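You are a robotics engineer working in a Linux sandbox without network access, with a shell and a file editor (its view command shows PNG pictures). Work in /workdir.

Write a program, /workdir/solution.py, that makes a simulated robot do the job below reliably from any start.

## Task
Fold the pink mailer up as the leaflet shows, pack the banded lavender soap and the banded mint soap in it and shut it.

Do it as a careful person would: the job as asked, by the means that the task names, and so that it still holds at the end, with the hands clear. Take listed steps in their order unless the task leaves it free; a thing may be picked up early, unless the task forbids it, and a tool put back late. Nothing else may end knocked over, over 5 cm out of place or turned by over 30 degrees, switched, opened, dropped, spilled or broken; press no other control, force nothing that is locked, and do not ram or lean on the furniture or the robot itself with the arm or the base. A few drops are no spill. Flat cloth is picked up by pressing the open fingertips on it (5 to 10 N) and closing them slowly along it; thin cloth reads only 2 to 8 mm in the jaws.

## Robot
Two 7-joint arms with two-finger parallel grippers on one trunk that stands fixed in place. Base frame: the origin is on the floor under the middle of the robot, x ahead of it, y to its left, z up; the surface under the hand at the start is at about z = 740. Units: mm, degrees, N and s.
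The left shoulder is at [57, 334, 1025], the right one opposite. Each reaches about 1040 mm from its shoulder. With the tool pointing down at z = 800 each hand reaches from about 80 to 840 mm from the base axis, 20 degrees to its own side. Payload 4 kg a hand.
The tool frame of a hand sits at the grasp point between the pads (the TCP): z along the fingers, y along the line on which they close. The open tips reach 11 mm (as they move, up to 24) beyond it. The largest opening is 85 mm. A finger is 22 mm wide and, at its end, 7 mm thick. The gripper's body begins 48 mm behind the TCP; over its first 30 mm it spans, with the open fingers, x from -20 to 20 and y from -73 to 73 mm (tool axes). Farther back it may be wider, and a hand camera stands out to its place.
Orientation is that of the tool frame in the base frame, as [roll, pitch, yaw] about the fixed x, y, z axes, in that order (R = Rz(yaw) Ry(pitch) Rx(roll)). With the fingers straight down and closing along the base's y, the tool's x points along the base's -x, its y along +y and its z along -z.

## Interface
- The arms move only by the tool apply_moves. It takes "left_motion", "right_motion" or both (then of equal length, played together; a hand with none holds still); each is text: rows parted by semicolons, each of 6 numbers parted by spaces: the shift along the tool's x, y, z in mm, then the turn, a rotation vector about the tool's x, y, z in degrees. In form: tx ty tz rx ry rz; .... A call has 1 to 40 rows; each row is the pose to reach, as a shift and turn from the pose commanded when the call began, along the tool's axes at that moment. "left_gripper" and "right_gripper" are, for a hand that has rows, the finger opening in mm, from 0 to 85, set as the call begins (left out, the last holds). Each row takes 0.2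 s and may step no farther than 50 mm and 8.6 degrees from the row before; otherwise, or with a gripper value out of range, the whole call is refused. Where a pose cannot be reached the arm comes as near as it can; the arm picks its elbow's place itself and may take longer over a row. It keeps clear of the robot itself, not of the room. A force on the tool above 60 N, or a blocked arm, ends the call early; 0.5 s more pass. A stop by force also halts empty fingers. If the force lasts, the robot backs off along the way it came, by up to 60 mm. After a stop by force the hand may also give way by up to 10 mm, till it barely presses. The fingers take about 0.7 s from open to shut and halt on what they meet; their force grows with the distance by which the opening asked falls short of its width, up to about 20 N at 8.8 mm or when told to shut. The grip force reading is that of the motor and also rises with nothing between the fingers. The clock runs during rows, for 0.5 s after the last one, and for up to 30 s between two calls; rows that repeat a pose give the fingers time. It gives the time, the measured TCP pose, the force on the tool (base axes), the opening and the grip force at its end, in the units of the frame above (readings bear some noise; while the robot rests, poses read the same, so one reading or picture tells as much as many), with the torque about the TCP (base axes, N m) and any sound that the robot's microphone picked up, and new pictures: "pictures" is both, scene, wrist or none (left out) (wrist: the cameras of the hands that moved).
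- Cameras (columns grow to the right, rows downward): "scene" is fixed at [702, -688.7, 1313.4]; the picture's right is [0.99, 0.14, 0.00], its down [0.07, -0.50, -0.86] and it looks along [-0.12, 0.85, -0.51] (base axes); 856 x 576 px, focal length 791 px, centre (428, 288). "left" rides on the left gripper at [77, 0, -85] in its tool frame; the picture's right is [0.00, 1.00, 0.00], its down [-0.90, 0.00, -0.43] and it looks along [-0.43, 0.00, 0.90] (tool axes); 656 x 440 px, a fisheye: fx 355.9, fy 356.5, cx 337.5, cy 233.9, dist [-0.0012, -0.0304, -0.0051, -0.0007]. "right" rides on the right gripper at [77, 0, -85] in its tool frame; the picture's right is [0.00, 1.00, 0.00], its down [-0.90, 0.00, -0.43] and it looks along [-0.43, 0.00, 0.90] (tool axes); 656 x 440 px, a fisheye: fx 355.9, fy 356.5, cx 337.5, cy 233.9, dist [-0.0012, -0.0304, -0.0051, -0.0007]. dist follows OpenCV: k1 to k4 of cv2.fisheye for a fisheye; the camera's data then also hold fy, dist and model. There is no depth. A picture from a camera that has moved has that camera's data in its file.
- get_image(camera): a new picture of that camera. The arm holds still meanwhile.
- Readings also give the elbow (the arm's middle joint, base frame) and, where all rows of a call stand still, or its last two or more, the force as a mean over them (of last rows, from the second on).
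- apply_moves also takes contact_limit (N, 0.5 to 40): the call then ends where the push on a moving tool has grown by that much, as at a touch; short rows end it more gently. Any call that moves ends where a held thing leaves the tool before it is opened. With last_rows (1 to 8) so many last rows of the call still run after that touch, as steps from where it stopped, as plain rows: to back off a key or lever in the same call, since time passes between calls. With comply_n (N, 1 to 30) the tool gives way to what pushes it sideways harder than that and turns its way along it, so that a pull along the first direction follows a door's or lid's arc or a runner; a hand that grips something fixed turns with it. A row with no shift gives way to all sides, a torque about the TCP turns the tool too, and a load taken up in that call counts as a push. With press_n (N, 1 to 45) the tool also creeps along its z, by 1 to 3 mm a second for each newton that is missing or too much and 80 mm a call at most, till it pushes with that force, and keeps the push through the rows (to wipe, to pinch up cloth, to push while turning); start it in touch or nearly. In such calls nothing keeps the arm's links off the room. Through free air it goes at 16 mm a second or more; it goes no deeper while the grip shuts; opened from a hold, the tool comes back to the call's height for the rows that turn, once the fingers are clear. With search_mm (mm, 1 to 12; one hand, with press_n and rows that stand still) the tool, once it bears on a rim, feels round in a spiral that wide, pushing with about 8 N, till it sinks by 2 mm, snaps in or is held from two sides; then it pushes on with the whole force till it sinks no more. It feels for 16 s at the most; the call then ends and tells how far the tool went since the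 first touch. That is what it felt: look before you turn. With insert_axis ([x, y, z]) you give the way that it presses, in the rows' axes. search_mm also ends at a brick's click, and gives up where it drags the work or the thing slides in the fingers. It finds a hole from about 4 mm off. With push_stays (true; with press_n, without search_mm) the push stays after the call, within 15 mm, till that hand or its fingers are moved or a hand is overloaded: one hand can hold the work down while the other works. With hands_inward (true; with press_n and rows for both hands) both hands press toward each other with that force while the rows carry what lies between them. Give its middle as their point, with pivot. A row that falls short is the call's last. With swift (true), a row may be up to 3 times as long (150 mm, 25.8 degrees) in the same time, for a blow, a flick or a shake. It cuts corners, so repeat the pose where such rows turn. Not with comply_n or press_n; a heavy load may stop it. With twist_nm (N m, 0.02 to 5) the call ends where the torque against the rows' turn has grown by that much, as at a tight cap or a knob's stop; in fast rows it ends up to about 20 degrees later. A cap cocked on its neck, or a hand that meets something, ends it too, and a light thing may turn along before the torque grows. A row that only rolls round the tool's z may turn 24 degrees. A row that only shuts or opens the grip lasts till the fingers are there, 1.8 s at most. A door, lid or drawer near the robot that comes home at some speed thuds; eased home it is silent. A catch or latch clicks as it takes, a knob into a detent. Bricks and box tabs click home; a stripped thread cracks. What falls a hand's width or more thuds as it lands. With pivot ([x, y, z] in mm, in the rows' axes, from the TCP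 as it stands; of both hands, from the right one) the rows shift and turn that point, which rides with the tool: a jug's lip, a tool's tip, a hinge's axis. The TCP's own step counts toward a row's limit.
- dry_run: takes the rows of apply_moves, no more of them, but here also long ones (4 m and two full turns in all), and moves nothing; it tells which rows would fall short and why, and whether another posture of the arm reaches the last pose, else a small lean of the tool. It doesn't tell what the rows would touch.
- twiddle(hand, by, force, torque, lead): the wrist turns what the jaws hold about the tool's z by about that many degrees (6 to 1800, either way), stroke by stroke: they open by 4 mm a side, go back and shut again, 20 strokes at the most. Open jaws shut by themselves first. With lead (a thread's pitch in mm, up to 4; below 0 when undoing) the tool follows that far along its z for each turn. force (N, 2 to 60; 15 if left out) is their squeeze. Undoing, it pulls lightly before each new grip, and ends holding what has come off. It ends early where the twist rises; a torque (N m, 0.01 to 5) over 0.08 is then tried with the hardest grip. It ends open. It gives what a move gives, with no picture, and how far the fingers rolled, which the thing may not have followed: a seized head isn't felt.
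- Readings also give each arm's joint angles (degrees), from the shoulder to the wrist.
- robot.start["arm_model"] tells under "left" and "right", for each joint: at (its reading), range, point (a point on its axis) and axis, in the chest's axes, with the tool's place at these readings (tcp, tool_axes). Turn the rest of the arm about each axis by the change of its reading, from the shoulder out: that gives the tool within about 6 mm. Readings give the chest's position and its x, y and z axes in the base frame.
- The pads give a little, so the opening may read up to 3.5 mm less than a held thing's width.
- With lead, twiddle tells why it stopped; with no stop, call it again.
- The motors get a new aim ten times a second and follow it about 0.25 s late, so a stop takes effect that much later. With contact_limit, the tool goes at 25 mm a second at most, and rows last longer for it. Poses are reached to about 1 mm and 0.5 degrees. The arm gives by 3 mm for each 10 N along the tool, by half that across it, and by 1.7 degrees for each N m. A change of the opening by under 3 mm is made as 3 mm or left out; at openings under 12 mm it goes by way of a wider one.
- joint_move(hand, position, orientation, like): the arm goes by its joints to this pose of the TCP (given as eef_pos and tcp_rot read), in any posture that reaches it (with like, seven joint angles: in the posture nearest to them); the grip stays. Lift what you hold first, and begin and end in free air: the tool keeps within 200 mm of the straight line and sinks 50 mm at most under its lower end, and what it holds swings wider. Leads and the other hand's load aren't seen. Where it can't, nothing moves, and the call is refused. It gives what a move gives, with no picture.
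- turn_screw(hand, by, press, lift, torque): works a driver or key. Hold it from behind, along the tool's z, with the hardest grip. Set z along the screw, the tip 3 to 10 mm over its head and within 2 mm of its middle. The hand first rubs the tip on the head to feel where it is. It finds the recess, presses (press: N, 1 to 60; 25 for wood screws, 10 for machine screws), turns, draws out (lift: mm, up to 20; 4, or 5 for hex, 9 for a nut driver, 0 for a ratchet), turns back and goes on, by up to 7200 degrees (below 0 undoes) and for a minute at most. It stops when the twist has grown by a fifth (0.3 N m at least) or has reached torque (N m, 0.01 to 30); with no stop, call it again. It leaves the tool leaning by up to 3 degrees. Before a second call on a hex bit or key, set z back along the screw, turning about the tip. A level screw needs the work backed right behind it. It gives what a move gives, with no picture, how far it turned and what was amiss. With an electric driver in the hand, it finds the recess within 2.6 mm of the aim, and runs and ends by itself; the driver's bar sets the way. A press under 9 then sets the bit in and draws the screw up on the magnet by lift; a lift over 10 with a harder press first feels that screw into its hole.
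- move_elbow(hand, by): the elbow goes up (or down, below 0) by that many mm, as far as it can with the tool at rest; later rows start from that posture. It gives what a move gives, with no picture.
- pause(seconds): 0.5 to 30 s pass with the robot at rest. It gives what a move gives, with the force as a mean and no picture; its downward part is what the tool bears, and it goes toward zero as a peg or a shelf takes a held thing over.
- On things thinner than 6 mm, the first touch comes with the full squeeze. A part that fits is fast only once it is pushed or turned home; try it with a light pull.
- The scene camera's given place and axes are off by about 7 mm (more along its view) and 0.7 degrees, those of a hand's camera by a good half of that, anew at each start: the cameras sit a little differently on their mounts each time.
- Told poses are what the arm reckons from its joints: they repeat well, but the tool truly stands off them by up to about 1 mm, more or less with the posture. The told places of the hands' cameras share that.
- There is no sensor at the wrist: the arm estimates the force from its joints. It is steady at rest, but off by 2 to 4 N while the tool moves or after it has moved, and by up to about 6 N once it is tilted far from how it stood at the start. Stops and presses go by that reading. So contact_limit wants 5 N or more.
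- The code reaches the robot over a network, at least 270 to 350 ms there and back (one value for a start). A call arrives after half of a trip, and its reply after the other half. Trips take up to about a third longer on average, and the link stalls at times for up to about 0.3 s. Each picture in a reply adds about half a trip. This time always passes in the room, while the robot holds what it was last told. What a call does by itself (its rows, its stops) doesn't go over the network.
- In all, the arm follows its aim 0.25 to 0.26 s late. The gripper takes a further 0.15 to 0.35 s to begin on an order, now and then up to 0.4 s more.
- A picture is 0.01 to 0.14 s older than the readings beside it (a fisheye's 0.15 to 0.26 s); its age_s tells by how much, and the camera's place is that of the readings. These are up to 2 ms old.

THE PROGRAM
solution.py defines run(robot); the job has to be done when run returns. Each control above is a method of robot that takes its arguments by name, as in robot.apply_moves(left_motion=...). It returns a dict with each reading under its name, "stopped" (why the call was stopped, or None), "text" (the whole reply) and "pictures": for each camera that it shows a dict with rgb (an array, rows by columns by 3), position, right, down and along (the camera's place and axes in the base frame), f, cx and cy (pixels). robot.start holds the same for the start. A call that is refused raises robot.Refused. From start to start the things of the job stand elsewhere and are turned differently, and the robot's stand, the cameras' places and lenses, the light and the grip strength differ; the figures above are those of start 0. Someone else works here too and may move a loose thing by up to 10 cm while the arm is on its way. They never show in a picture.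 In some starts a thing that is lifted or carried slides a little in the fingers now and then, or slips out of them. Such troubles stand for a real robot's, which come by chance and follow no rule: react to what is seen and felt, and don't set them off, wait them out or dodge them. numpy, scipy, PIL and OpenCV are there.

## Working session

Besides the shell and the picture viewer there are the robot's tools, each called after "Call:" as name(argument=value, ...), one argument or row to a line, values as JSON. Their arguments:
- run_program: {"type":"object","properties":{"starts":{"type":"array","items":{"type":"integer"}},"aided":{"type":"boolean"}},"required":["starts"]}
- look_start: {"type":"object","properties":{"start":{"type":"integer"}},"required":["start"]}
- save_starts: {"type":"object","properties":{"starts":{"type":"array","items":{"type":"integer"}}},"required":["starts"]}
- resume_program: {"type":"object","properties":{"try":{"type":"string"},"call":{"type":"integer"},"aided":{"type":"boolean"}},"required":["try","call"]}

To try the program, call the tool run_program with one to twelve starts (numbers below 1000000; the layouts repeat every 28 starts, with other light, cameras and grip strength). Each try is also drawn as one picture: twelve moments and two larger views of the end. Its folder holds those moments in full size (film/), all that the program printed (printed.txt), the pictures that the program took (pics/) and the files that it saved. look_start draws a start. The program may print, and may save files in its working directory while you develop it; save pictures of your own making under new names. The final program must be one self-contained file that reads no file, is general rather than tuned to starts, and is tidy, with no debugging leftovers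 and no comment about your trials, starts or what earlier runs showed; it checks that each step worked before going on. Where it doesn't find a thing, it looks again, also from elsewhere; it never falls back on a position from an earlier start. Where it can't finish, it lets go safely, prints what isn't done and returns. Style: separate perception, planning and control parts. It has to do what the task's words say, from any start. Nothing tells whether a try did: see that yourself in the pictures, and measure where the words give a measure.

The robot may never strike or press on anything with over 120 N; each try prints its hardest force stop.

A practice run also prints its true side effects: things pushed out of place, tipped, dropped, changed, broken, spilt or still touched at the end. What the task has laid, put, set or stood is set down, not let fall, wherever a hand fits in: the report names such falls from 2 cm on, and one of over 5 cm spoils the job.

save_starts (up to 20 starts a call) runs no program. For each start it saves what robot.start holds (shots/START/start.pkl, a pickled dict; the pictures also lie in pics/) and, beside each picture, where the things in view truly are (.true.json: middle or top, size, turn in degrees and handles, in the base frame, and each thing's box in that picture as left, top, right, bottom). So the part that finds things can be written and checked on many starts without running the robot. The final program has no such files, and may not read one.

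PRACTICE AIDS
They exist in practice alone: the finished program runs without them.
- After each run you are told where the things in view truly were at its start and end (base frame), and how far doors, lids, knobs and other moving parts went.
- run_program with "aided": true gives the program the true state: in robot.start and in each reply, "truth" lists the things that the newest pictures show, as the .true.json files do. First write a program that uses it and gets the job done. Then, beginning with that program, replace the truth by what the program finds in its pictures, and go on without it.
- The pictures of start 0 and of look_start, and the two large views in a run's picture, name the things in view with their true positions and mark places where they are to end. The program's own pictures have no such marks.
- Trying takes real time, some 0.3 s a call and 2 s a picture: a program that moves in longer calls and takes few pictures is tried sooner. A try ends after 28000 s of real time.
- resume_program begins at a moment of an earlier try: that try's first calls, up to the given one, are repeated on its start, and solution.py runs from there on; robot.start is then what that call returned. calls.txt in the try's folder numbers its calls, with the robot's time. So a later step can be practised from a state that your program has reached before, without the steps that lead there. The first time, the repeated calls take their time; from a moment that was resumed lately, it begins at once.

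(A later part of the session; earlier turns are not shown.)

```bash
cd /workdir && cat src/40_strokes.py
```

```text
# Hand paths are written for the right hand in the mailer's frame; the left hand plays their mirror image.
# A crease keeps about 0.6 of the angle that it was bent to, so each is bent well past a right angle.


@dataclass
class Move:
    """Tool poses that are played in one go."""
    poses: list
    width: float = None  # opening of the jaws, set as the move begins
    settle: int = 0      # rows at rest after the last pose
    dwell: float = 0     # seconds to stay there
    step: float = 40     # longest row; short rows also turn less
    push: float = 0      # force with which the hand should then bear down
    feels: bool = False  # the hand goes straight down to the last pose, and should meet nothing on the way
    clicks: int = 0      # the move is left out once so many clicks have been heard
    holds: tuple = None  # range of the opening at which the jaws should then have something between them


def poses_of(moves):
    return [p for move in moves for p in move.poses]


def on_side(side, moves):
    return [replace(move, poses=[mirrored(p) for p in move.poses]) for move in moves] if side == 'left' else moves


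class Hold:
    """Fingertips pressed down on the card."""

    def __init__(self, touch, width, force, hover=25):
        heights = (5, 1, -2, -6, -force / 3 - 3)
        self.touch, self.grip = touch, raised(touch, heights[-1])
        self.down = [Move([raised(touch, hover)], width),
                     Move([raised(touch, z) for z in heights], settle=2, step=25, push=force)]
        self.up = [Move([raised(touch, 10), raised(touch, hover)])]

    @classmethod
    def on_blank(cls, x, y, lean, camera, width=0, force=30, hover=25):
        touch = tool((x, y, 0), camera, leaning(0, lean), width)
        return cls(raised(touch, CARD - apply(touch, finger_outline(width))[:, 2].min()), width, force, hover)


class Edge:
    """Finger poses at the free edge of a flat panel: X runs outward from its crease, Y along it."""

    def __init__(self, x, y, outward, length, width, camera_inward):
        self.frame = pose((x, y, 0), rot('z', outward))
        self.length, self.width = length, width
        self.facing = 1 if camera_inward else -1
        self.half = width / 2 + 7.5

    def finger(self, X, Z, which=0, up=0, yaw=0, roll=0, pitch=0, Y=0):
        """Puts a finger's inner side, up from its tip, at (X, Z); which is the finger at +Y or -Y."""
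        lean = rot('y', pitch) @ rot('z', yaw) @ rot('x', roll)
        offset = (11 * self.facing, self.facing * which * self.half, -up)
        return self.frame @ tool((X, Y + which * self.half, Z), 90 + 90 * self.facing, lean, self.width, offset)

    def pry(self, lead, squeeze, rise, curl=0.0):
        """One finger lifts the edge by friction while the other stays low and then takes it on its face.

        Gives the moves and the hand's roll at their end.
        """
        yaw, X = 6 * lead, self.length

        def roll(height):
            return lead * np.degrees(np.arcsin(height / 2 / self.half))

        def spun(hand_pose, which):
            pivot = np.array([X - squeeze - curl * rise ** 2, which * self.half, rise])
            return self.frame @ pose(pivot, rot('z', -yaw)) @ pose(-pivot) @ inverse(self.frame) @ hand_pose

        meet = [self.finger(X + gap, z, lead, yaw=yaw) for gap, z in ((8, 8), (4, -0.5), (-squeeze, -0.5))]
        lift = [self.finger(X - squeeze - curl * z * z, z - 0.5, lead, yaw=yaw, roll=roll(z)) for z in (rise / 2, rise)]
        lift.append(spun(lift[-1], lead))
        lift.append(spun(lift[-1], -lead))
        return [Move([self.finger(X + 8, 20)], self.width), Move(meet, step=6), Move(lift)], roll(rise)

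    def push(self, angle, up=12, deeper=0):
        """Both fingers behind the panel when it stands at an angle."""
        radius = self.length - deeper - (up if angle > 90 else 0)
        return self.finger(radius * cos(angle) + 1.5 * sin(angle), 1.5 + radius * sin(angle) - 1.5 * cos(angle),
                           up=0 if angle > 90 else up)


class FrontWall:
    """Lifts the wall while the other hand holds close by, then creases it while that hand holds farther off."""

    def __init__(self):
        edge = Edge(35, -HALF_DEPTH, -90, 64.5, 20, camera_inward=False)
        self.lift, roll = edge.pry(-1, squeeze=8, rise=8, curl=1 / 130)
        path = [edge.finger(edge.length * cos(a) + 1.5 * sin(a) - 8, 1.5 + edge.length * sin(a) - 1.5 * cos(a),
                            1, 7, 6 * left, roll * left) for a, left in ((11, 0.75), (17, 0.5), (23, 0.25), (30, 0))]
        path += [edge.push(a, 7 + (a - 30) / 12, 7 * (90 - a) / 60) for a in np.linspace(37, 88, 8)]
        self.lift.append(Move(path + [edge.push(a) for a in np.linspace(88, 30, 5)] + [edge.finger(66, 70)]))
        self.crease = [Move([edge.finger(68, 70), edge.finger(68, 20)], edge.width),
                       Move([edge.push(a) for a in np.linspace(30, 150, 12)], settle=1, dwell=2),
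                       Move([edge.push(a) for a in np.linspace(150, 65, 8)] + [edge.finger(48, 85)])]
        self.holds = Hold.on_blank(-25, 5, 45, 90), Hold.on_blank(35, 25, 40, 90, force=25)


class BackWall:
    """Gets under the tuck flap's side edge, raises wall and lid as one, then creases the wall low down.

    The blank turns away a little under a push so far from the hold, so the finger keeps following it.
    The wall is creased very far: if it leant out later, its ears would prop the side walls open.
    """

    def __init__(self):
        edge = Edge(0, 250, 0, 71.5, 12, camera_inward=True)
        self.lift, roll = edge.pry(1, squeeze=4.5, rise=7, curl=1 / 50)
        under = [edge.finger(edge.length - inward, 183 * sin(a), -1, up, -6 * left, roll * left, pitch, Y=183 * (cos(a) - 1))
                 for a, up, pitch, left, inward in ((3.5, 5, 8, 0.7, 6.5), (5, 5, 22, 0.3, 7.5), (7, 8, 37, 0, 7.5),
                                                    (10, 16, 48, 0, 6))]
        beside = shifted(self.behind(20), 90)
        self.lift += [Move(under), Move([self.behind(a) for a in (12, 20, 30, 40, 50, 60, 70, 60, 48, 37, 25)] + [beside], 0)]
        over = [self.behind(*row) for row in (
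            (100, 187, 54, 48, 15), (110, 175, 54, 45, 28), (115, 140, 50, 42, 32), (120, 105, 45, 36, 35, 4),
            (126, 75, 40, 28, 35, 2), (134, 55, 30, 20, 30, 0), (141, 50, 10, 12, 0, 0), (150, 48, 5, 10, 0, 0),
            (160, 48, 5, 10, 0, 0), (175, 48, 5, 10, 0, 0))]
        back = over[::-1] + [self.behind(a) for a in (90, 80, 70)]
        self.crease = [Move([beside], 0), Move([self.behind(a) for a in np.linspace(20, 90, 8)] + over, settle=1, dwell=18),
                       Move(back + [shifted(back[-1], 70, 10, 10)])]
        self.holds = Hold.on_blank(-10, 8, 30, 0, force=34, hover=80), Hold.on_blank(168, 0, 20, 0, width=70, hover=80)

    @staticmethod
    def behind(angle, height=193, x=54, lean=50, toward=0, bend=6):
        """Fingers behind the wall at its angle, at a distance up from its crease; the lid bends on a little."""
        top = np.array([0, HALF_DEPTH + WALL * cos(angle), 1.5 + WALL * sin(angle)])
        along = np.array([0, cos(angle + bend), sin(angle + bend)])
        normal = np.array([0, sin(angle + bend), -cos(angle + bend)])
        hand = tool(top + (x, 0, 0) + (height - WALL) * along, 180, leaning(toward, lean))
        return touching(hand, top, normal, lambda p: p[:, 0] < (71.5 if angle < 105 else 135))


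class Pinch:
    """Holds the box by its front wall, which also sets that wall upright."""

    def __init__(self):
        def at(y):
            return tool((28, y, 16), 0, leaning(0, 18), CARD)

        self.touch = self.grip = at(-HALF_DEPTH)
        self.down = [Move([backed(at(-67), 75)], 54), Move([backed(at(-66), 35), self.grip], step=20),
                     Move([self.grip], 0, settle=3, holds=(0.7, 7)), Move([raised(self.grip, -4)])]
        self.up = [Move([self.grip], 26, settle=2), Move([backed(self.grip, 30), backed(self.grip, 85)])]


def fold_ear(end):
    """Folds the ear of the back wall (end 1) or the front wall (end -1) in."""
    root, out, inward = np.array([85, HALF_DEPTH * end, 1.5]), np.array([1, 0, 0]), np.array([0, -end, 0])

    def behind(angle):
        along, normal = cos(angle) * out + sin(angle) * inward, sin(angle) * out - cos(angle) * inward
        lean = np.interp(angle, [45, 130], [42, 32]) if end > 0 else 30
        toward = np.interp(angle, [0, 110], [0, -50 if end > 0 else 15])
        hand = tool(root + 34 * along + (0, 0, 17 if end > 0 else 24), toward, leaning(toward, lean))
        return touching(hand, root, normal, lambda p: ((p - root) @ along < 52) & (p[:, 2] < WALL))

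    path = [behind(a) for a in np.linspace(-5, 154 if end > 0 else 146, 14)]
    first = shifted(path[0], y=46) if end > 0 else behind(-30)
    return [Move([backed(first, 85)], 0), Move([first] + path, settle=1, dwell=4),
            Move(path[-2:4:-1] + [backed(path[5], 85)])]


def right_back_wall():
    """Pushes the flat wing forward till the back wall is nearly upright.

    Leaning out, the wall props the side wall open with its ear; leaning in, it puts the wing in the side flap's way.
    """
    def at(x, y):
        return tool((x, y, 112), 0, leaning(0, 50))

    return [Move([at(170, 135)], 0), Move([at(100, 135), at(100, 84), at(100, 68)], settle=2, step=15),
            Move([at(100, 100), at(190, 100)])]


class SideWall:
    """Raises the side flap, rolls its inner wall over between the jaws and presses its tabs home."""

    TILT = 24  # toward the front, which keeps the hand's camera off the upright lid

    def __init__(self):
        edge = Edge(HALF_WIDTH, 0, 0, 134, 12, camera_inward=True)
        self.lift, roll = edge.pry(1, squeeze=4, rise=7)
        under = [edge.finger(edge.length * cos(a) - inward, edge.length * sin(a), -1, up, -6 * left, roll * left, pitch)
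                 for a, up, pitch, left, inward in ((4.5, 5, 8, 0.7, 4), (7, 5, 20, 0.3, 3.5), (11, 8, 32, 0, 3),
                                                    (17, 14, 40, 0, 2))]
        self.lift.append(Move(under))
        rise = [self.behind(a, 12, d, 40, 180) for a, d in ((22, 50), (32, 46), (42, 42), (52, 38), (62, 35), (72, 33))]
        rise += [self.behind(80, 12, 33, 32, 180), self.behind(84, 12, 33, 30, 135, 0.5), self.behind(84, 12, 33, 30, 90, 1)]
        wide = 44
        over = [self.behind(91, bend, 34 - bend / 22, 25, 90, 1, wide) for bend in (15, 30, 45, 60, 75, 90)]
        over_again = [self.astride(1 + 50 * sin(a), wide, 50, 89.5 + 50 * cos(a)) for a in np.linspace(33, 90, 7)]
        over_again += [self.astride(49, wide, 38), self.astride(46, wide, 27)]
        down = [self.astride(42, wide, 18, 91), self.astride(34, wide, 9), self.astride(26, wide), self.astride(20, wide)]
        shut, away = self.astride(20, 10), shifted(self.above(140), 40, -30)
        close = [Move(down), Move([self.astride(20, 24)], 24, settle=2), Move([shut], 0, settle=3)]
        # Shut on both walls, the jaws drag the inner one down till its two tabs click into their slots.
        close += [Move([raised(shut, -z) for z in (5, 10, 14, depth, depth, depth, 10, 3)], clicks=2) for depth in (14, 19)]
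        close += [Move([raised(shut, -3)], 24, settle=2), Move([backed(shut, 85), away])]
        opening = [self.behind(84, 12, 33, 30, 90, 1, wide * k) for k in (0.3, 0.6, 0.9, 1)]
        self.roll = self.lift + [Move(rise, 0), Move(opening, wide), Move(over)] + close
        self.roll_again = self.flatten_top() + [Move([backed(over_again[0], 70)], wide), Move(over_again)] + close
        press = [self.above(z) for z in (88, 76, 71, 67, 63, 59, 59, 59, 70, 88)]
        self.seat = [Move([away], 0, settle=2), Move([self.above(100)]), Move(press), Move([self.above(100), away])]

    @staticmethod
    def flatten_top():
        """Sets a wall that has sprung open upright, and rolls the fingertips' end over its top to crease that."""
        def inner_edge(x, z, lean=45):
            return tool((x, -8, z), 0, leaning(0, lean), offset=(-11, 0, 0))

        rise = [inner_edge(HALF_WIDTH + 56 * cos(a) + 1.5, 56 * sin(a) + 1) for a in np.linspace(33, 90, 7)]
        over = [inner_edge(89 - past * cos(lean) - depth * sin(lean), RIM + past * sin(lean) - depth * cos(lean), lean)
                for past, lean, depth in ((0, 45, 0), (8, 45, -1), (15, 45, 0), (15, 35, 1), (15, 22, 3), (15, 10, 7), (15, -4, 12))]
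        return [Move([backed(rise[0], 70)], 0), Move(rise + over, settle=2, dwell=4),
                Move([raised(over[-1], z) for z in (15, 32, 70)])]

    @staticmethod
    def above(z):
        return tool((83, 0, z), 90, rot('x', 15), offset=(11, 0, 0))

    def behind(self, angle, bend, distance, lean, camera, tilted=0, width=0):
        """The inner finger on the inner wall, at a distance from the wall top, which is bent over by so much."""
        def ray(degrees):
            return np.array([cos(degrees), 0, sin(degrees)])

        top = np.array([HALF_WIDTH, 0, 1.5]) + 65.2 * ray(angle) + 6.9 * ray(angle + bend / 2)
        along, outline = ray(angle + bend), finger_outline(width)
        hand = tool(top + distance * along - (0, 4 * tilted, 0), camera, rot('x', self.TILT * tilted) @ leaning(0, lean), width,
                    (0, -width / 2 - 3.75 if width else 0, 0))
        return touching(hand, top, ray(angle + bend - 90), lambda p: (p - top) @ along < 63,
                        outline=outline[outline[:, 1] < 0] if width else outline)

    def astride(self, z, width, lean=0, x=89.5):
        """Jaws around the double wall, the outer finger against it."""
        return tool((x, -4, z), 90, rot('x', self.TILT) @ leaning(0, lean), width, (0, width / 2, 0))


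def hold_on_rim():
    """Holds the box by the outer edge of a finished side wall, clear of the lid's way."""
    hold = Hold(tool((89.6, -21, RIM), 0, leaning(0, 15), 40, (-3, 0, 0)), 40, 24)
    away = shifted(hold.touch, 60, -20, 70)
    hold.down.insert(0, Move([away], 40))
    hold.up.append(Move([away]))
    return hold


def lid_corner(lid, flap):
    """The tuck flap's crease, and the directions along the lid toward it and along the flap from it.

    The lid's angle is counted from upright, the flap's from the lid.
    """
    along_lid, along_flap = (np.array([0, -sin(a), cos(a)]) for a in (lid, lid + flap))
    return np.array([0, HALF_DEPTH, 1.5 + WALL]) + LID * along_lid, along_lid, along_flap


def fold_tuck(camera):
    """Takes the flap's side edge loosely between the jaws and rolls the hand, which puts no load on the box."""
    def fork(lid, flap, play=0, x=58):
        corner, _, along = lid_corner(lid, flap)
        return tool(corner + 26 * along + (x, 0, 0), camera, rot('x', lid + flap + play) @ rot('y', 90), 6)

    bend = [fork(min(10, flap / 2), flap, 7) for flap in np.linspace(8, 104, 13)]
    rest = [fork(1, 57, x=x) for x in (58, 90, 150)]
    return [Move([fork(0, 0, x=150)], 56), Move([fork(0, 0)]), Move([fork(0, 0)], 6, settle=4),
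            Move(bend, settle=1, dwell=6), Move([fork(6, 85, 3), rest[0]]), Move(rest[:1], 26, settle=2), Move(rest[1:])]


def fold_wing():
    def behind(angle):
        root = np.array([77, HALF_DEPTH + np.interp(angle, [70, 130], [0, 14]), 104])
        along, normal = np.array([cos(angle), -sin(angle), 0]), np.array([sin(angle), cos(angle), 0])
        toward = np.interp(angle, [0, 120], [0, -55])
        hand = tool(root + 40 * along, toward, leaning(toward, 44))
        return touching(hand, root, normal, lambda p: ((p - root) @ along < 56) & (p[:, 2] < 150))

    path = [behind(a) for a in np.linspace(-5, 166, 15)]
    return [Move([backed(behind(-35), 90)], 0), Move([behind(-35)] + path, settle=1, dwell=5),
            Move(path[-2:5:-1] + [backed(path[6], 85)])]


class Lid:
    """Carries lid and tuck flap down between two fingertips, so that the flap goes in behind the front wall.

    The jaws come down wide, to get the rear finger behind the lid however it leans.
    """

    WIDE, WIDTH = 70, 44
    X = 35

    def __init__(self, camera, tilt):
        self.camera, self.tilt = camera, tilt
        down = [self.on_flap(*row) for row in ((-2, 52, 28), (-2, 68, 31), (1, 82, 36), (6, 98, 43))]
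        carry = [self.astride(a, np.interp(a, [15, 40], [112, 122]), max(0, a - 20) * 0.7) for a in np.linspace(15, 66, 10)]
        corner, along, _ = lid_corner(66, 122)
        behind = (corner - self.tips(66, 122, 32) - rot('x', 32)[:, 1] * self.WIDTH / 2) @ along
        free = [self.on_lid(a, lean, behind) for a, lean in ((66, 22), (67, 11), (70, 0))]
        self.tuck = [Move([raised(down[0], 45)], self.WIDE), Move(down, step=15), Move(down[-1:], self.WIDTH, settle=2),
                     Move(carry), Move(free)]
        self.press = [Move([self.on_lid(a, 0, behind) for a in (75, 80, 85, 90, 93)], settle=1, dwell=10),
                      Move([self.on_lid(a, 0, behind) for a in (90, 87, 84, 80, 70)] + [raised(free[-1], 60)])]
        self.moves = self.tuck + self.press

    def hand(self, point, lean=0, width=WIDTH):
        """The lower corners of the fingertips on either side of a point."""
        return tool(point + (self.X, 0, 0), self.camera, rot('x', lean) @ rot('y', self.tilt), width,
                    (11 * cos(self.camera), 0, 0))

    def on_flap(self, lid, flap, distance):
        corner, _, along = lid_corner(lid, flap)
        return self.hand(corner + distance * along + (0, self.WIDE / 2, 2), width=self.WIDE)

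    def tips(self, lid, flap, lean):
        """The point between the fingertips when the rear one is on the lid and the front one on the flap."""
        corner, *directions = lid_corner(lid, flap)
        normals = np.array([(d[2], -d[1]) for d in directions])
        half = rot('x', lean)[1:, 1] * self.WIDTH / 2
        return np.r_[0, np.linalg.solve(normals, (normals * [corner[1:] - half, corner[1:] + half]).sum(1) + CARD / 2)]

    def astride(self, lid, flap, lean):
        return self.hand(self.tips(lid, flap, lean), lean)

    def on_lid(self, lid, lean, behind):
        corner, along, _ = lid_corner(lid, 90)
        tip = corner - behind * along + CARD / 2 * np.array([0, along[2], -along[1]])
        return self.hand(tip - rot('x', lean)[:, 1] * self.WIDTH / 2, lean)


class SoapGrip:
    """Takes a soap across its width, or across its length, in a frame whose x is the line on which the jaws close.

    The hand is tipped toward -y, which lengthens its reach and keeps it off the lid.
    """

    def __init__(self, tilt, camera, size=SOAP[1]):
        self.tilt, self.size = tilt, size
        self.grip = grip = tool((0, 0, 4 + 11 * sin(tilt)), camera, rot('x', tilt), size)
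        wide = min(85, size + 30)
        self.hover = [Move([raised(grip, 110)], wide)]
        self.take = [Move([raised(grip, z) for z in (60, 40, 28)], step=25), Move([raised(grip, 2)], feels=True),
                     Move([grip], 0, settle=3, holds=(size - 6, size + 4))]
        self.lift = [Move([raised(grip, 30)])]

    def frame(self, soap, turn):
        return on_table(soap[0], soap[1], soap[2] + turn + 90 * (self.size != SOAP[1]))

    def soap_place(self, frame):
        return place_of(frame) - (0, 0, 90 * (self.size != SOAP[1]))

    def in_box(self, half, box):
        """Where the hand lays the soap; it leans toward the middle, or its knuckles would meet the side wall."""
        laid = pose((-12, self.tilt / 5, CARD), rot('y', 18)) @ pose((-self.size / 2, 0, 0)) @ self.grip
        return box @ (laid if half == 'left' else mirrored(laid))
```

```bash
cd /workdir && cat src/60_control.py src/10_hand.py; sed -n 88,128p runs/078_start345/calls.txt | cut -c1-220; cat runs/078_start362/printed.txt | head -30
```

```text
# ========================================================================================= control


class Trouble(Exception):
    """A step didn't go as it should."""


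class Hands:
    """Moves the hands through absolute poses and keeps the robot's last readings."""

    MOST_GIVE = 32  # an arm that is pushed much farther off its aim counts as blocked

    def __init__(self, robot):
        self.robot, self.reading = robot, robot.start
        self.commanded = {hand: self.measured(hand) for hand in HANDS}
        self.aim = dict(self.commanded)
        self.width = {hand: round(self.reading[hand + '_grip_width']) for hand in HANDS}
        self.clicks = 0

    def measured(self, hand):
        return pose(self.reading[hand + '_eef_pos'], rot('xyz', self.reading[hand + '_tcp_rot']))

    def joints(self, hand):
        return np.array(self.reading[hand + '_joint angles'])

    def opening(self, hand):
        return self.reading[hand + '_grip_width']

    def force(self, hand):
        return np.array(self.reading[hand + '_force'])

    def give(self, hand):
        """How far the hand is pushed off its aim."""
        return self.measured(hand)[:3, 3] - self.aim[hand][:3, 3]

    def call(self, control, **arguments):
        try:
            self.reading = getattr(self.robot, control)(**arguments)
        except self.robot.Refused as refusal:
            raise Trouble(f'the robot refused a move: {refusal}') from refusal
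        self.clicks += (self.reading.get('heard') or '').count('click')
        if self.reading['stopped']:
            self.commanded = {hand: self.measured(hand) for hand in HANDS}
        return self.reading['stopped']

    def move(self, hand, poses, width=None, settle=0, step=40, carrying=False):
        """Takes a hand through poses in the base frame, while the other keeps its place and its push."""
        rows = subdivide(self.aim[hand], poses, step, min(8, step)) + poses[-1:] * settle
        interruptions = 0
        while rows:
            rows = subdivide(self.commanded[hand], rows[:1], 45, 8) + rows[1:]
            batch, rows = rows[:40], rows[40:]
            arguments = {hand + '_motion': self.rows_text(hand, batch)}
            if width not in (None, self.width[hand]):
                arguments[hand + '_gripper'] = self.width[hand] = width
            other = OTHER[hand]
            if self.commanded[other] is not self.aim[other]:
                arguments[other + '_motion'] = self.rows_text(other, [self.aim[other]] * len(batch))
            self.commanded.update({hand: batch[-1], other: self.aim[other]})
            stopped = self.call('apply_moves', **arguments)
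            self.aim[hand] = self.commanded[hand]
            if 'out of reach' in self.reading['text']:
                self.aim[hand] = self.commanded[hand] = self.measured(hand)
                raise Trouble(f'the {hand} hand fell short of a pose')
            if stopped:
                interruptions += 1
                if carrying or 'left the tool' not in stopped or interruptions > 3:
                    self.aim = dict(self.commanded)
                    raise Trouble(stopped)
                rows = batch[int(stopped.split('row ')[1].split()[0]) - 1:] + rows

    def rows_text(self, hand, poses):
        changes = [inverse(self.commanded[hand]) @ p for p in poses]
        return '; '.join(' '.join(f'{v:.3f}' for v in (*c[:3, 3], *to_rotvec(c[:3, :3]))) for c in changes)

    def play(self, hand, moves, frame, carrying=False):
        self.clicks = 0
        for move in moves:
            if 0 < move.clicks <= self.clicks:
                continue
            if move.feels:
                if self.lower(hand, frame @ move.poses[-1]) > 6:
                    raise Trouble(f'the {hand} hand met something on its way down')
                continue
            idle = self.force(hand)
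            self.move(hand, [frame @ p for p in move.poses], move.width, move.settle, move.step, carrying)
            if move.holds and not move.holds[0] <= self.opening(hand) <= move.holds[1]:
                raise Trouble(f'the {hand} jaws stopped at {self.opening(hand):.0f} mm')
            if move.push:
                self.bear_down(hand, move.push, idle)
            if move.dwell:
                self.call('pause', seconds=move.dwell)

    def bear_down(self, hand, force, idle):
        """Shifts the aim till the hand pushes straight down with at least a force; idle is the reading in free air.

        How far the arm gives under a push, and to which side, depends much on its posture.
        """
        for _ in range(5):
            felt, give = self.force(hand) - idle, self.give(hand)[2]
            if give < 3:
                raise Trouble(f'the {hand} hand found nothing to press on')
            deeper = np.clip((force - felt[2]) / np.clip(felt[2] / give, 1, 4), 0, max(0, self.MOST_GIVE - give))
            if abs(felt[:2]).max() < 3.5 and (felt[2] > 0.9 * force or deeper < 1.5):
                return
            sideways = felt[:2] / 3.5 * (1 + deeper / give)
            self.move(hand, [shifted(self.aim[hand], *sideways, -deeper)], settle=2, step=10)

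    def lower(self, hand, goal):
        """Goes down to a pose, or till what the hand carries touches; gives the height that is left."""
        for _ in range(2):
            rows = self.rows_text(hand, subdivide(self.commanded[hand], [goal], 5, 8))
            self.commanded[hand] = goal
            stopped = self.call('apply_moves', contact_limit=8, **{hand + '_motion': rows})
            self.aim[hand] = self.commanded[hand]
            left = self.measured(hand)[2, 3] - goal[2, 3]
            if not stopped or left < 5:
                break
        return left

    def swing(self, hand, goal, joints):
        """Goes by the joints, through free air, to a pose in a given posture."""
        self.aim[hand] = self.commanded[hand] = goal
        stopped = self.call('joint_move', hand=hand, position=goal[:3, 3].tolist(), like=joints.tolist(),
                            orientation=roll_pitch_yaw(goal[:3, :3]))
        if stopped:
            self.aim = dict(self.commanded)
            raise Trouble(stopped)

    def picture(self, camera):
        return self.robot.get_image(camera=camera)['pictures'][camera]


def fingertip_reach(width):
    """How far the fingertips stand beyond the TCP at an opening."""
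    return np.sqrt(57.5 ** 2 - (width / 2 - 5.5) ** 2) - 33


def tool(point, camera, lean=UPRIGHT, width=0, offset=(0, 0, 0)):
    """Tool pose whose fingertips (their middle, plus an offset along the tool's axes) are at a point.

    The hand points down with its camera toward a bearing, and is then tipped by the lean.
    """
    tip = np.array(offset, float) + (0, 0, fingertip_reach(width))
    return pose(point, lean @ rot('z', camera) @ np.diag([1.0, -1, -1])) @ pose(-tip)


def finger_outline(width):
    """Points along the outer edges of both fingers, in the tool's frame."""
    back = np.arange(100.0)
    y = width / 2 + np.interp(back, [0, 37, 38, 48, 75, 88], [7.5, 7.5, 20, 31, 55 - width / 4, 64 - width / 2])
    x = np.interp(back, [37, 38, 70, 72], [11, 14, 14, 19])
    return np.vstack([np.c_[i * x, j * y, fingertip_reach(width) - back] for i in (1, -1) for j in (1, -1)])


def touching(hand_pose, point, normal, counts=None, width=0, outline=None):
    """The pose shifted along a panel's normal till the fingers just touch it; counts picks the points that can."""
    points = apply(hand_pose, finger_outline(width) if outline is None else outline)
    if counts:
        points = points[counts(points)]
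    return pose(normal * (CARD / 2 - ((points - point) @ normal).min())) @ hand_pose


def mirrored(hand_pose):
    return np.diag([-1, 1, 1, 1]) @ hand_pose @ np.diag([1, -1, 1, 1])

88 237.2 s joint_move
89 239.2 s apply_moves
90 239.5 s get_image
91 240.0 s get_image
92 244.9 s joint_move
93 246.7 s apply_moves
94 248.9 s apply_moves
95 250.5 s apply_moves
96 253.7 s apply_moves
97 258.6 s apply_moves
98 260.6 s apply_moves
99 265.4 s joint_move
100 267.2 s apply_moves
101 267.5 s get_image
102 268.0 s get_image
103 269.8 s apply_moves
104 271.8 s apply_moves
105 272.0 s get_image
106 272.5 s get_image
107 274.3 s apply_moves
108 277.2 s joint_move
109 278.4 s apply_moves
110 281.0 s apply_moves
111 282.4 s apply_moves
112 283.8 s apply_moves
113 285.0 s apply_moves
114 285.2 s get_image
115 285.7 s get_image
116 289.9 s joint_move
117 291.8 s apply_moves
118 294.0 s apply_moves
119 295.6 s apply_moves
120 298.8 s apply_moves
121 303.7 s apply_moves
122 308.9 s apply_moves
123 310.8 s apply_moves
124 311.1 s get_image
125 311.6 s get_image
126 313.5 s apply_moves
127 315.4 s apply_moves
128 315.7 s get_image
[0 0s] finding the things: [ 405.8 -383.8  -91.6]  l [ 554. -226.  -44.] m [ 698. -728.   69.]
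[18 48s] front wall: STOP[23] stopped in row 6 (right hand): the force on the tool changed by as muc STOP[24] stopped in row 2 (right hand): the force on the tool changed by as muc STOP[25] stopped in row 4 (right hand): the held thing left the tool; the comma
Trouble in folding the front wall: the right jaws stopped at 26 mm
[28 84s] front wall: L31l FW=1  pick l r t0 s50 sc14 w50 G44r H[-3  1 18]>[-3  1 18]/7x0 L50l  slidePr [ 406. -385.  -91.]>[ 420. -270.  -60.] STOP[53] stopped in row 2 (right hand): the held thing left the tool; the comma L57r  G57r H[-2 -3 30]>[-2 -3 30]/11x0 L63l  S63l L72l FW=40 
[72 202s] front wall: G73r H[-3  0 22]>[-3  0 22]/9x0 L79l  S79l L88l FW=81 
[88 231s] back wall: G89r L99l  slider [ 420. -291.  -69.]>[ 380. -360.  -90.] L104l  G107l H[-3  6 15]>[ 0  2 32]/32x3 L118r  S118r L129r BW=27 
[129 354s] back wall: G131r H[-2  1 27]>[-2  1 27]/12x0 L139l  S139l L149l BW=99 
[149 432s] right back ear: STOP[150] stopped in row 3 (right hand): the held thing left the tool; the comma G153l L162r  S162r L173r RBE=83 
[173 509s] right front ear: S173r L182r RFE=82 
[182 535s] left back ear: G185r L195l  S195l L207l LBE=83 
[207 613s] left front ear: G209r L218l  S218l L228l LFE=82 
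[228 662s] back wall: S228l L237l BW=91 
[237 687s] left outer wall: S237l L256l LOW=0 
Trouble in folding the left outer wall: it stands at 0 degrees
[258 739s] left outer wall: L261l LOW=0  G261r L270l  S270l STOP[276] stopped in row 11 (left hand): the held thing left the tool; the comma L290l LOW=90 
[290 803s] left outer wall: S290l heard:click, click L299l LOW=90 
[299 826s] right outer wall: G302l L312r  slidel [ 389. -367.  -90.]>[ 560. -270.  -90.] L317r  G319l H[-3  3  9]>[-2  1 23]/24x3 L331r  S331r STOP[337] stopped in row 10 (right hand): the held thing left the tool; the comm L352r ROW=89 
[352 983s] right outer wall: STOP[353] stopped in row 2 (left hand): the held thing left the tool; the comman G355l H[-2  2 10]>[-2  1 27]/23x2 L364r  S364r heard:click, click L374r ROW=89 
[374 1027s] packing the lavender soap: STOP[375] stopped in row 2 (left hand): the held thing left the tool; the comman pick l r t8 s50 sc14 w50 STOP[391] stopped in row 18 (right hand): the force on the tool changed by as mu L398r 
[398 1084s] packing the mint soap: pick m r t29 s50 sc14 w50 L416r 
[416 1132s] tuck flap: G416r H[-3  2 18]>[-2  1 23]/12x1 L426l  S426l L440l TF=0 
Trouble in folding the tuck flap: it stands at 0 degrees
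[442 1211s] tuck flap: L445l TF=0  G445r H[-2  0 19]>[-2  1 23]/12x1 L453l  S453l L467l TF=0 
Trouble in folding the tuck flap: it stands at 0 degrees
[469 1276s] tuck flap: L472l TF=0  G472r H[-5  0 15]>[-1  0 24]/15x3 L482l  S482l L496l TF=0 
Trouble in folding the tuck flap: it stands at 0 degrees
STOP[497] stopped in row 2 (right hand): the held thing left the tool; the comma [499 1344s] tuck flap: L502l TF=0  G502r H[-4  2 19]>[-3  1 22]/12x1 L510l  S510l L524l TF=0 
Trouble in folding the tuck flap: it stands at 0 degrees
[524 1404s] taking the hands away:
Not done: folding the tuck flap, folding the right wing, folding the left wing, folding the lid
```

```bash
cd /workdir && ls runs/078_start362/pics | head -40 | tr '\n' ' '; sed -n 17,46p runs/078_start362/calls.txt | cut -c1-200 | tr '\n' ';'; cat dev/mont.py; python dev/mont.py 078_start362 3 520 'pics/*:10:22'
```

```text
000_left.json 000_left.png 000_right.json 000_right.png 000_scene.json 000_scene.png 006_left.json 006_left.png 009_left.json 009_left.png 011_left.json 011_left.png 016_right.json 016_right.png 019_right.json 019_right.png 021_right.json 021_right.png 024_scene.json 024_scene.png 028_right.json 028_right.png 040_left.json 040_left.png 041_scene.json 041_scene.png 047_right.json 047_right.png 065_left.json 065_left.png 066_scene.json 066_scene.png 073_right.json 073_right.png 074_scene.json 074_scene.png 081_left.json 081_left.png 082_scene.json 082_scene.png 17 47.7 s apply_moves;18 48.1 s get_image;19 66.6 s apply_moves;20 68.8 s apply_moves;21 69.2 s get_image;22 71.3 s apply_moves;23 73.6 s apply_moves;24 75.1 s apply_moves;25 77.9 s apply_moves;26 79.8 s apply_moves;27 82.5 s apply_moves;28 84.4 s apply_moves;29 90.3 s apply_moves;30 90.7 s get_image;31 91.2 s get_image;32 98.9 s apply_moves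;33 107.1 s joint_move;34 108.7 s apply_moves;35 109.1 s get_image;36 111.2 s apply_moves;37 113.3 s apply_moves;38 115.5 s apply_moves;39 116.5 s apply_moves;40 121.1 s apply_moves;41 122.2 s apply_moves;42 126.6 s apply_moves;43 129.1 s apply_moves;44 130.8 s apply_moves;45 133.5 s apply_moves;46 134.8 s apply_moves;#!/usr/bin/env python3
"""mont.py run cols scale glob...  -> tmp/a.png"""
import sys,glob,cv2,numpy as np,os
run=sys.argv[1]; cols=int(sys.argv[2]); W=int(sys.argv[3])
d=sorted(glob.glob('/workdir/runs/%s*'%run))[-1] if run!='last' else max(glob.glob('/workdir/runs/*'),key=os.path.getmtime)
fs=[]
for g in sys.argv[4:]:
    if ':' in g:
        g,a,b=g.split(':'); fs+=sorted(glob.glob(d+'/'+g))[int(a) if a else None:int(b) if b else None]
    else: fs+=sorted(glob.glob(d+'/'+g))
H=int(W*0.672); ims=[]
for f in fs:
    im=cv2.imread(f); h,w=im.shape[:2]; k=min(W/w,H/h); im=cv2.resize(im,(int(w*k),int(h*k)),interpolation=cv2.INTER_AREA if k<1 else cv2.INTER_CUBIC)
    im=cv2.copyMakeBorder(im,0,H-im.shape[0],0,W-im.shape[1],0)
    ims.append(cv2.putText(im,os.path.basename(f)[:-4],(4,16),0,0.55,(0,255,255),1))
ims+=[0*ims[0]]*(-len(ims)%cols)
cv2.imwrite('/workdir/tmp/a.png',np.vstack([np.hstack(ims[i:i+cols]) for i in range(0,len(ims),cols)]))
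print(d,len(fs))Traceback (most recent call last):
  File "/workdir/dev/mont.py", line 13, in <module>
    im=cv2.imread(f); h,w=im.shape[:2]; k=min(W/w,H/h); im=cv2.resize(im,(int(w*k),int(h*k)),interpolation=cv2.INTER_AREA if k<1 else cv2.INTER_CUBIC)
                          ^^^^^^^^
AttributeError: 'NoneType' object has no attribute 'shape'
```

View /workdir/tmp/a.png

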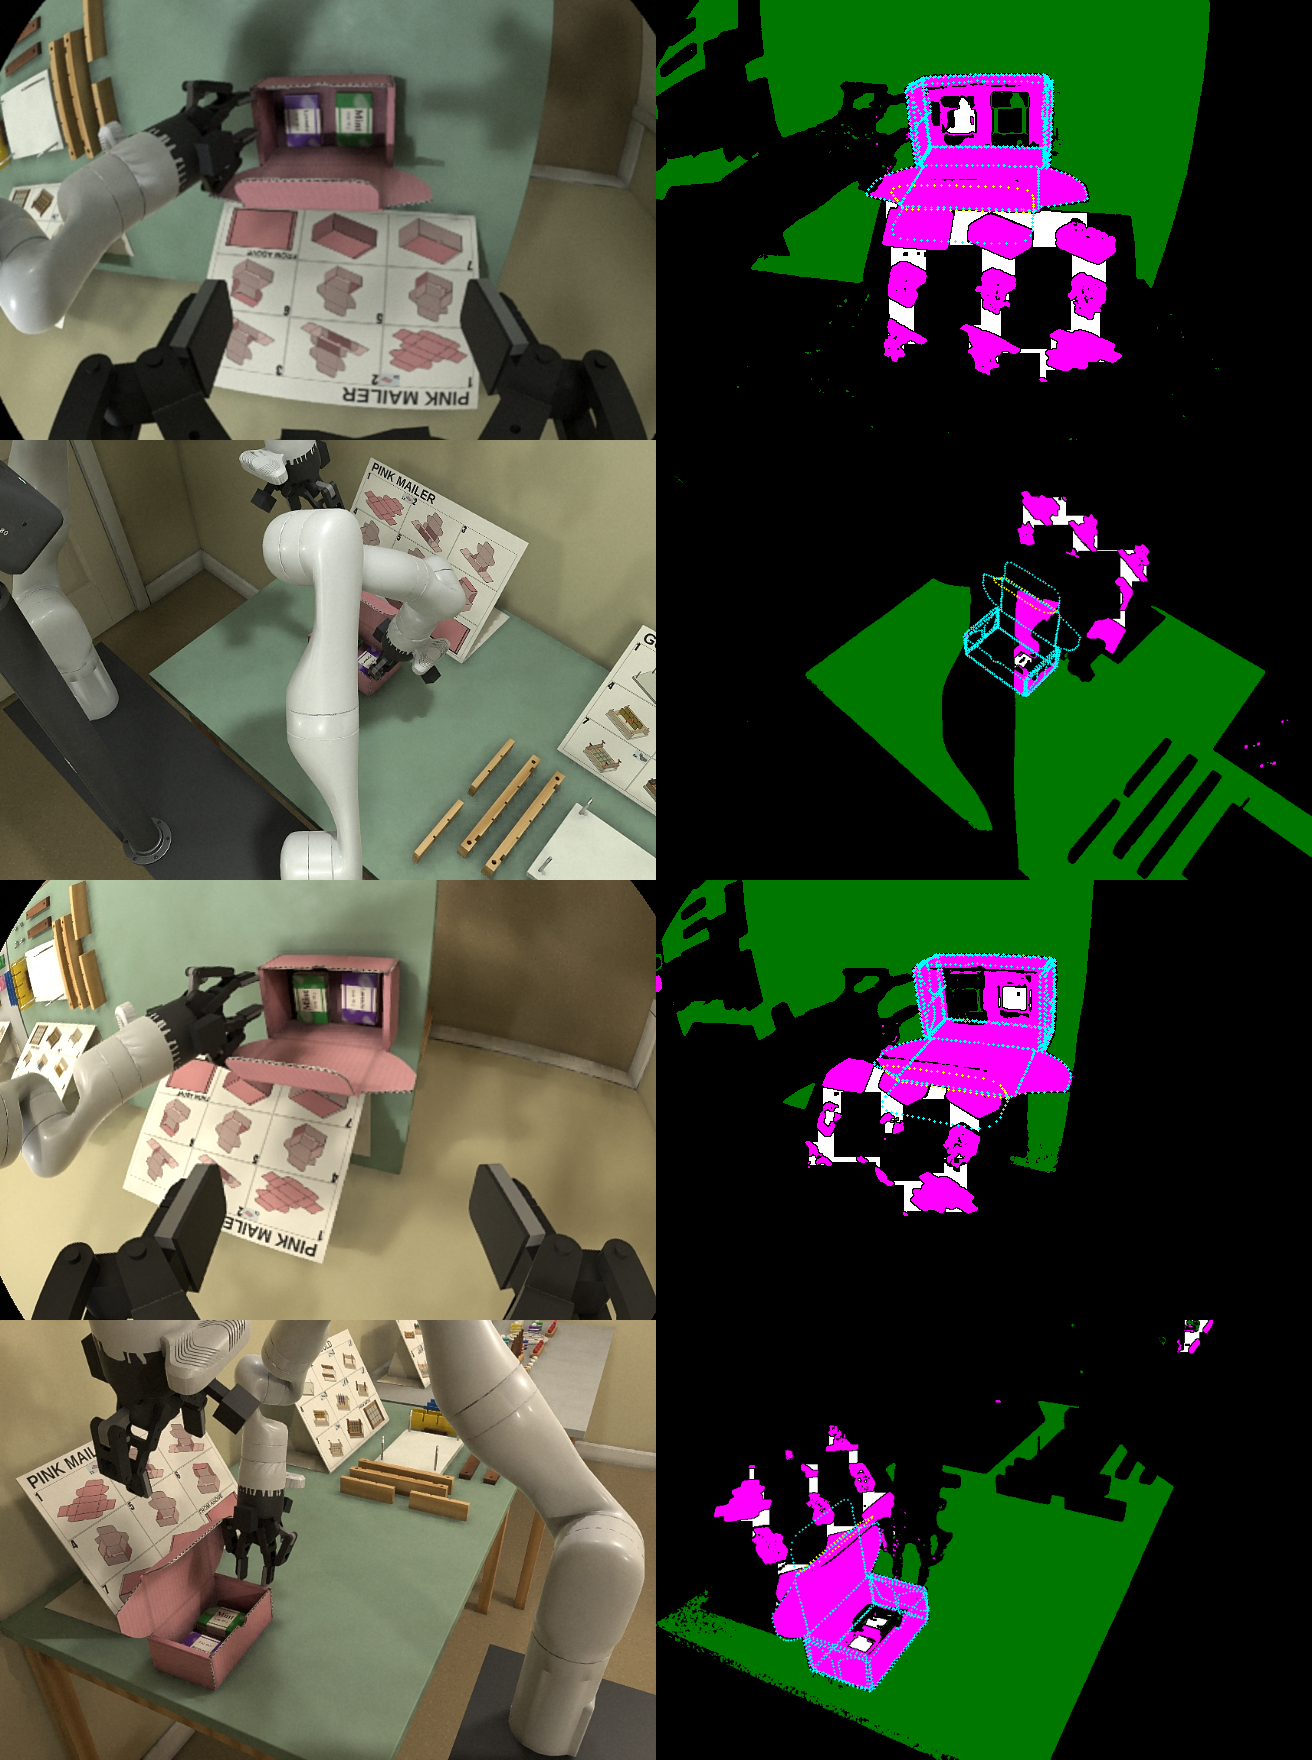

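```bash
cd /workdir && python dev/mont.py 078_start362 2 700 'pics/019*.png' 'pics/024*.png' 'pics/028*.png' 'pics/040*.png' 'pics/041*.png' 'pics/047*.png'
```

```text
/workdir/runs/078_start362 6
```

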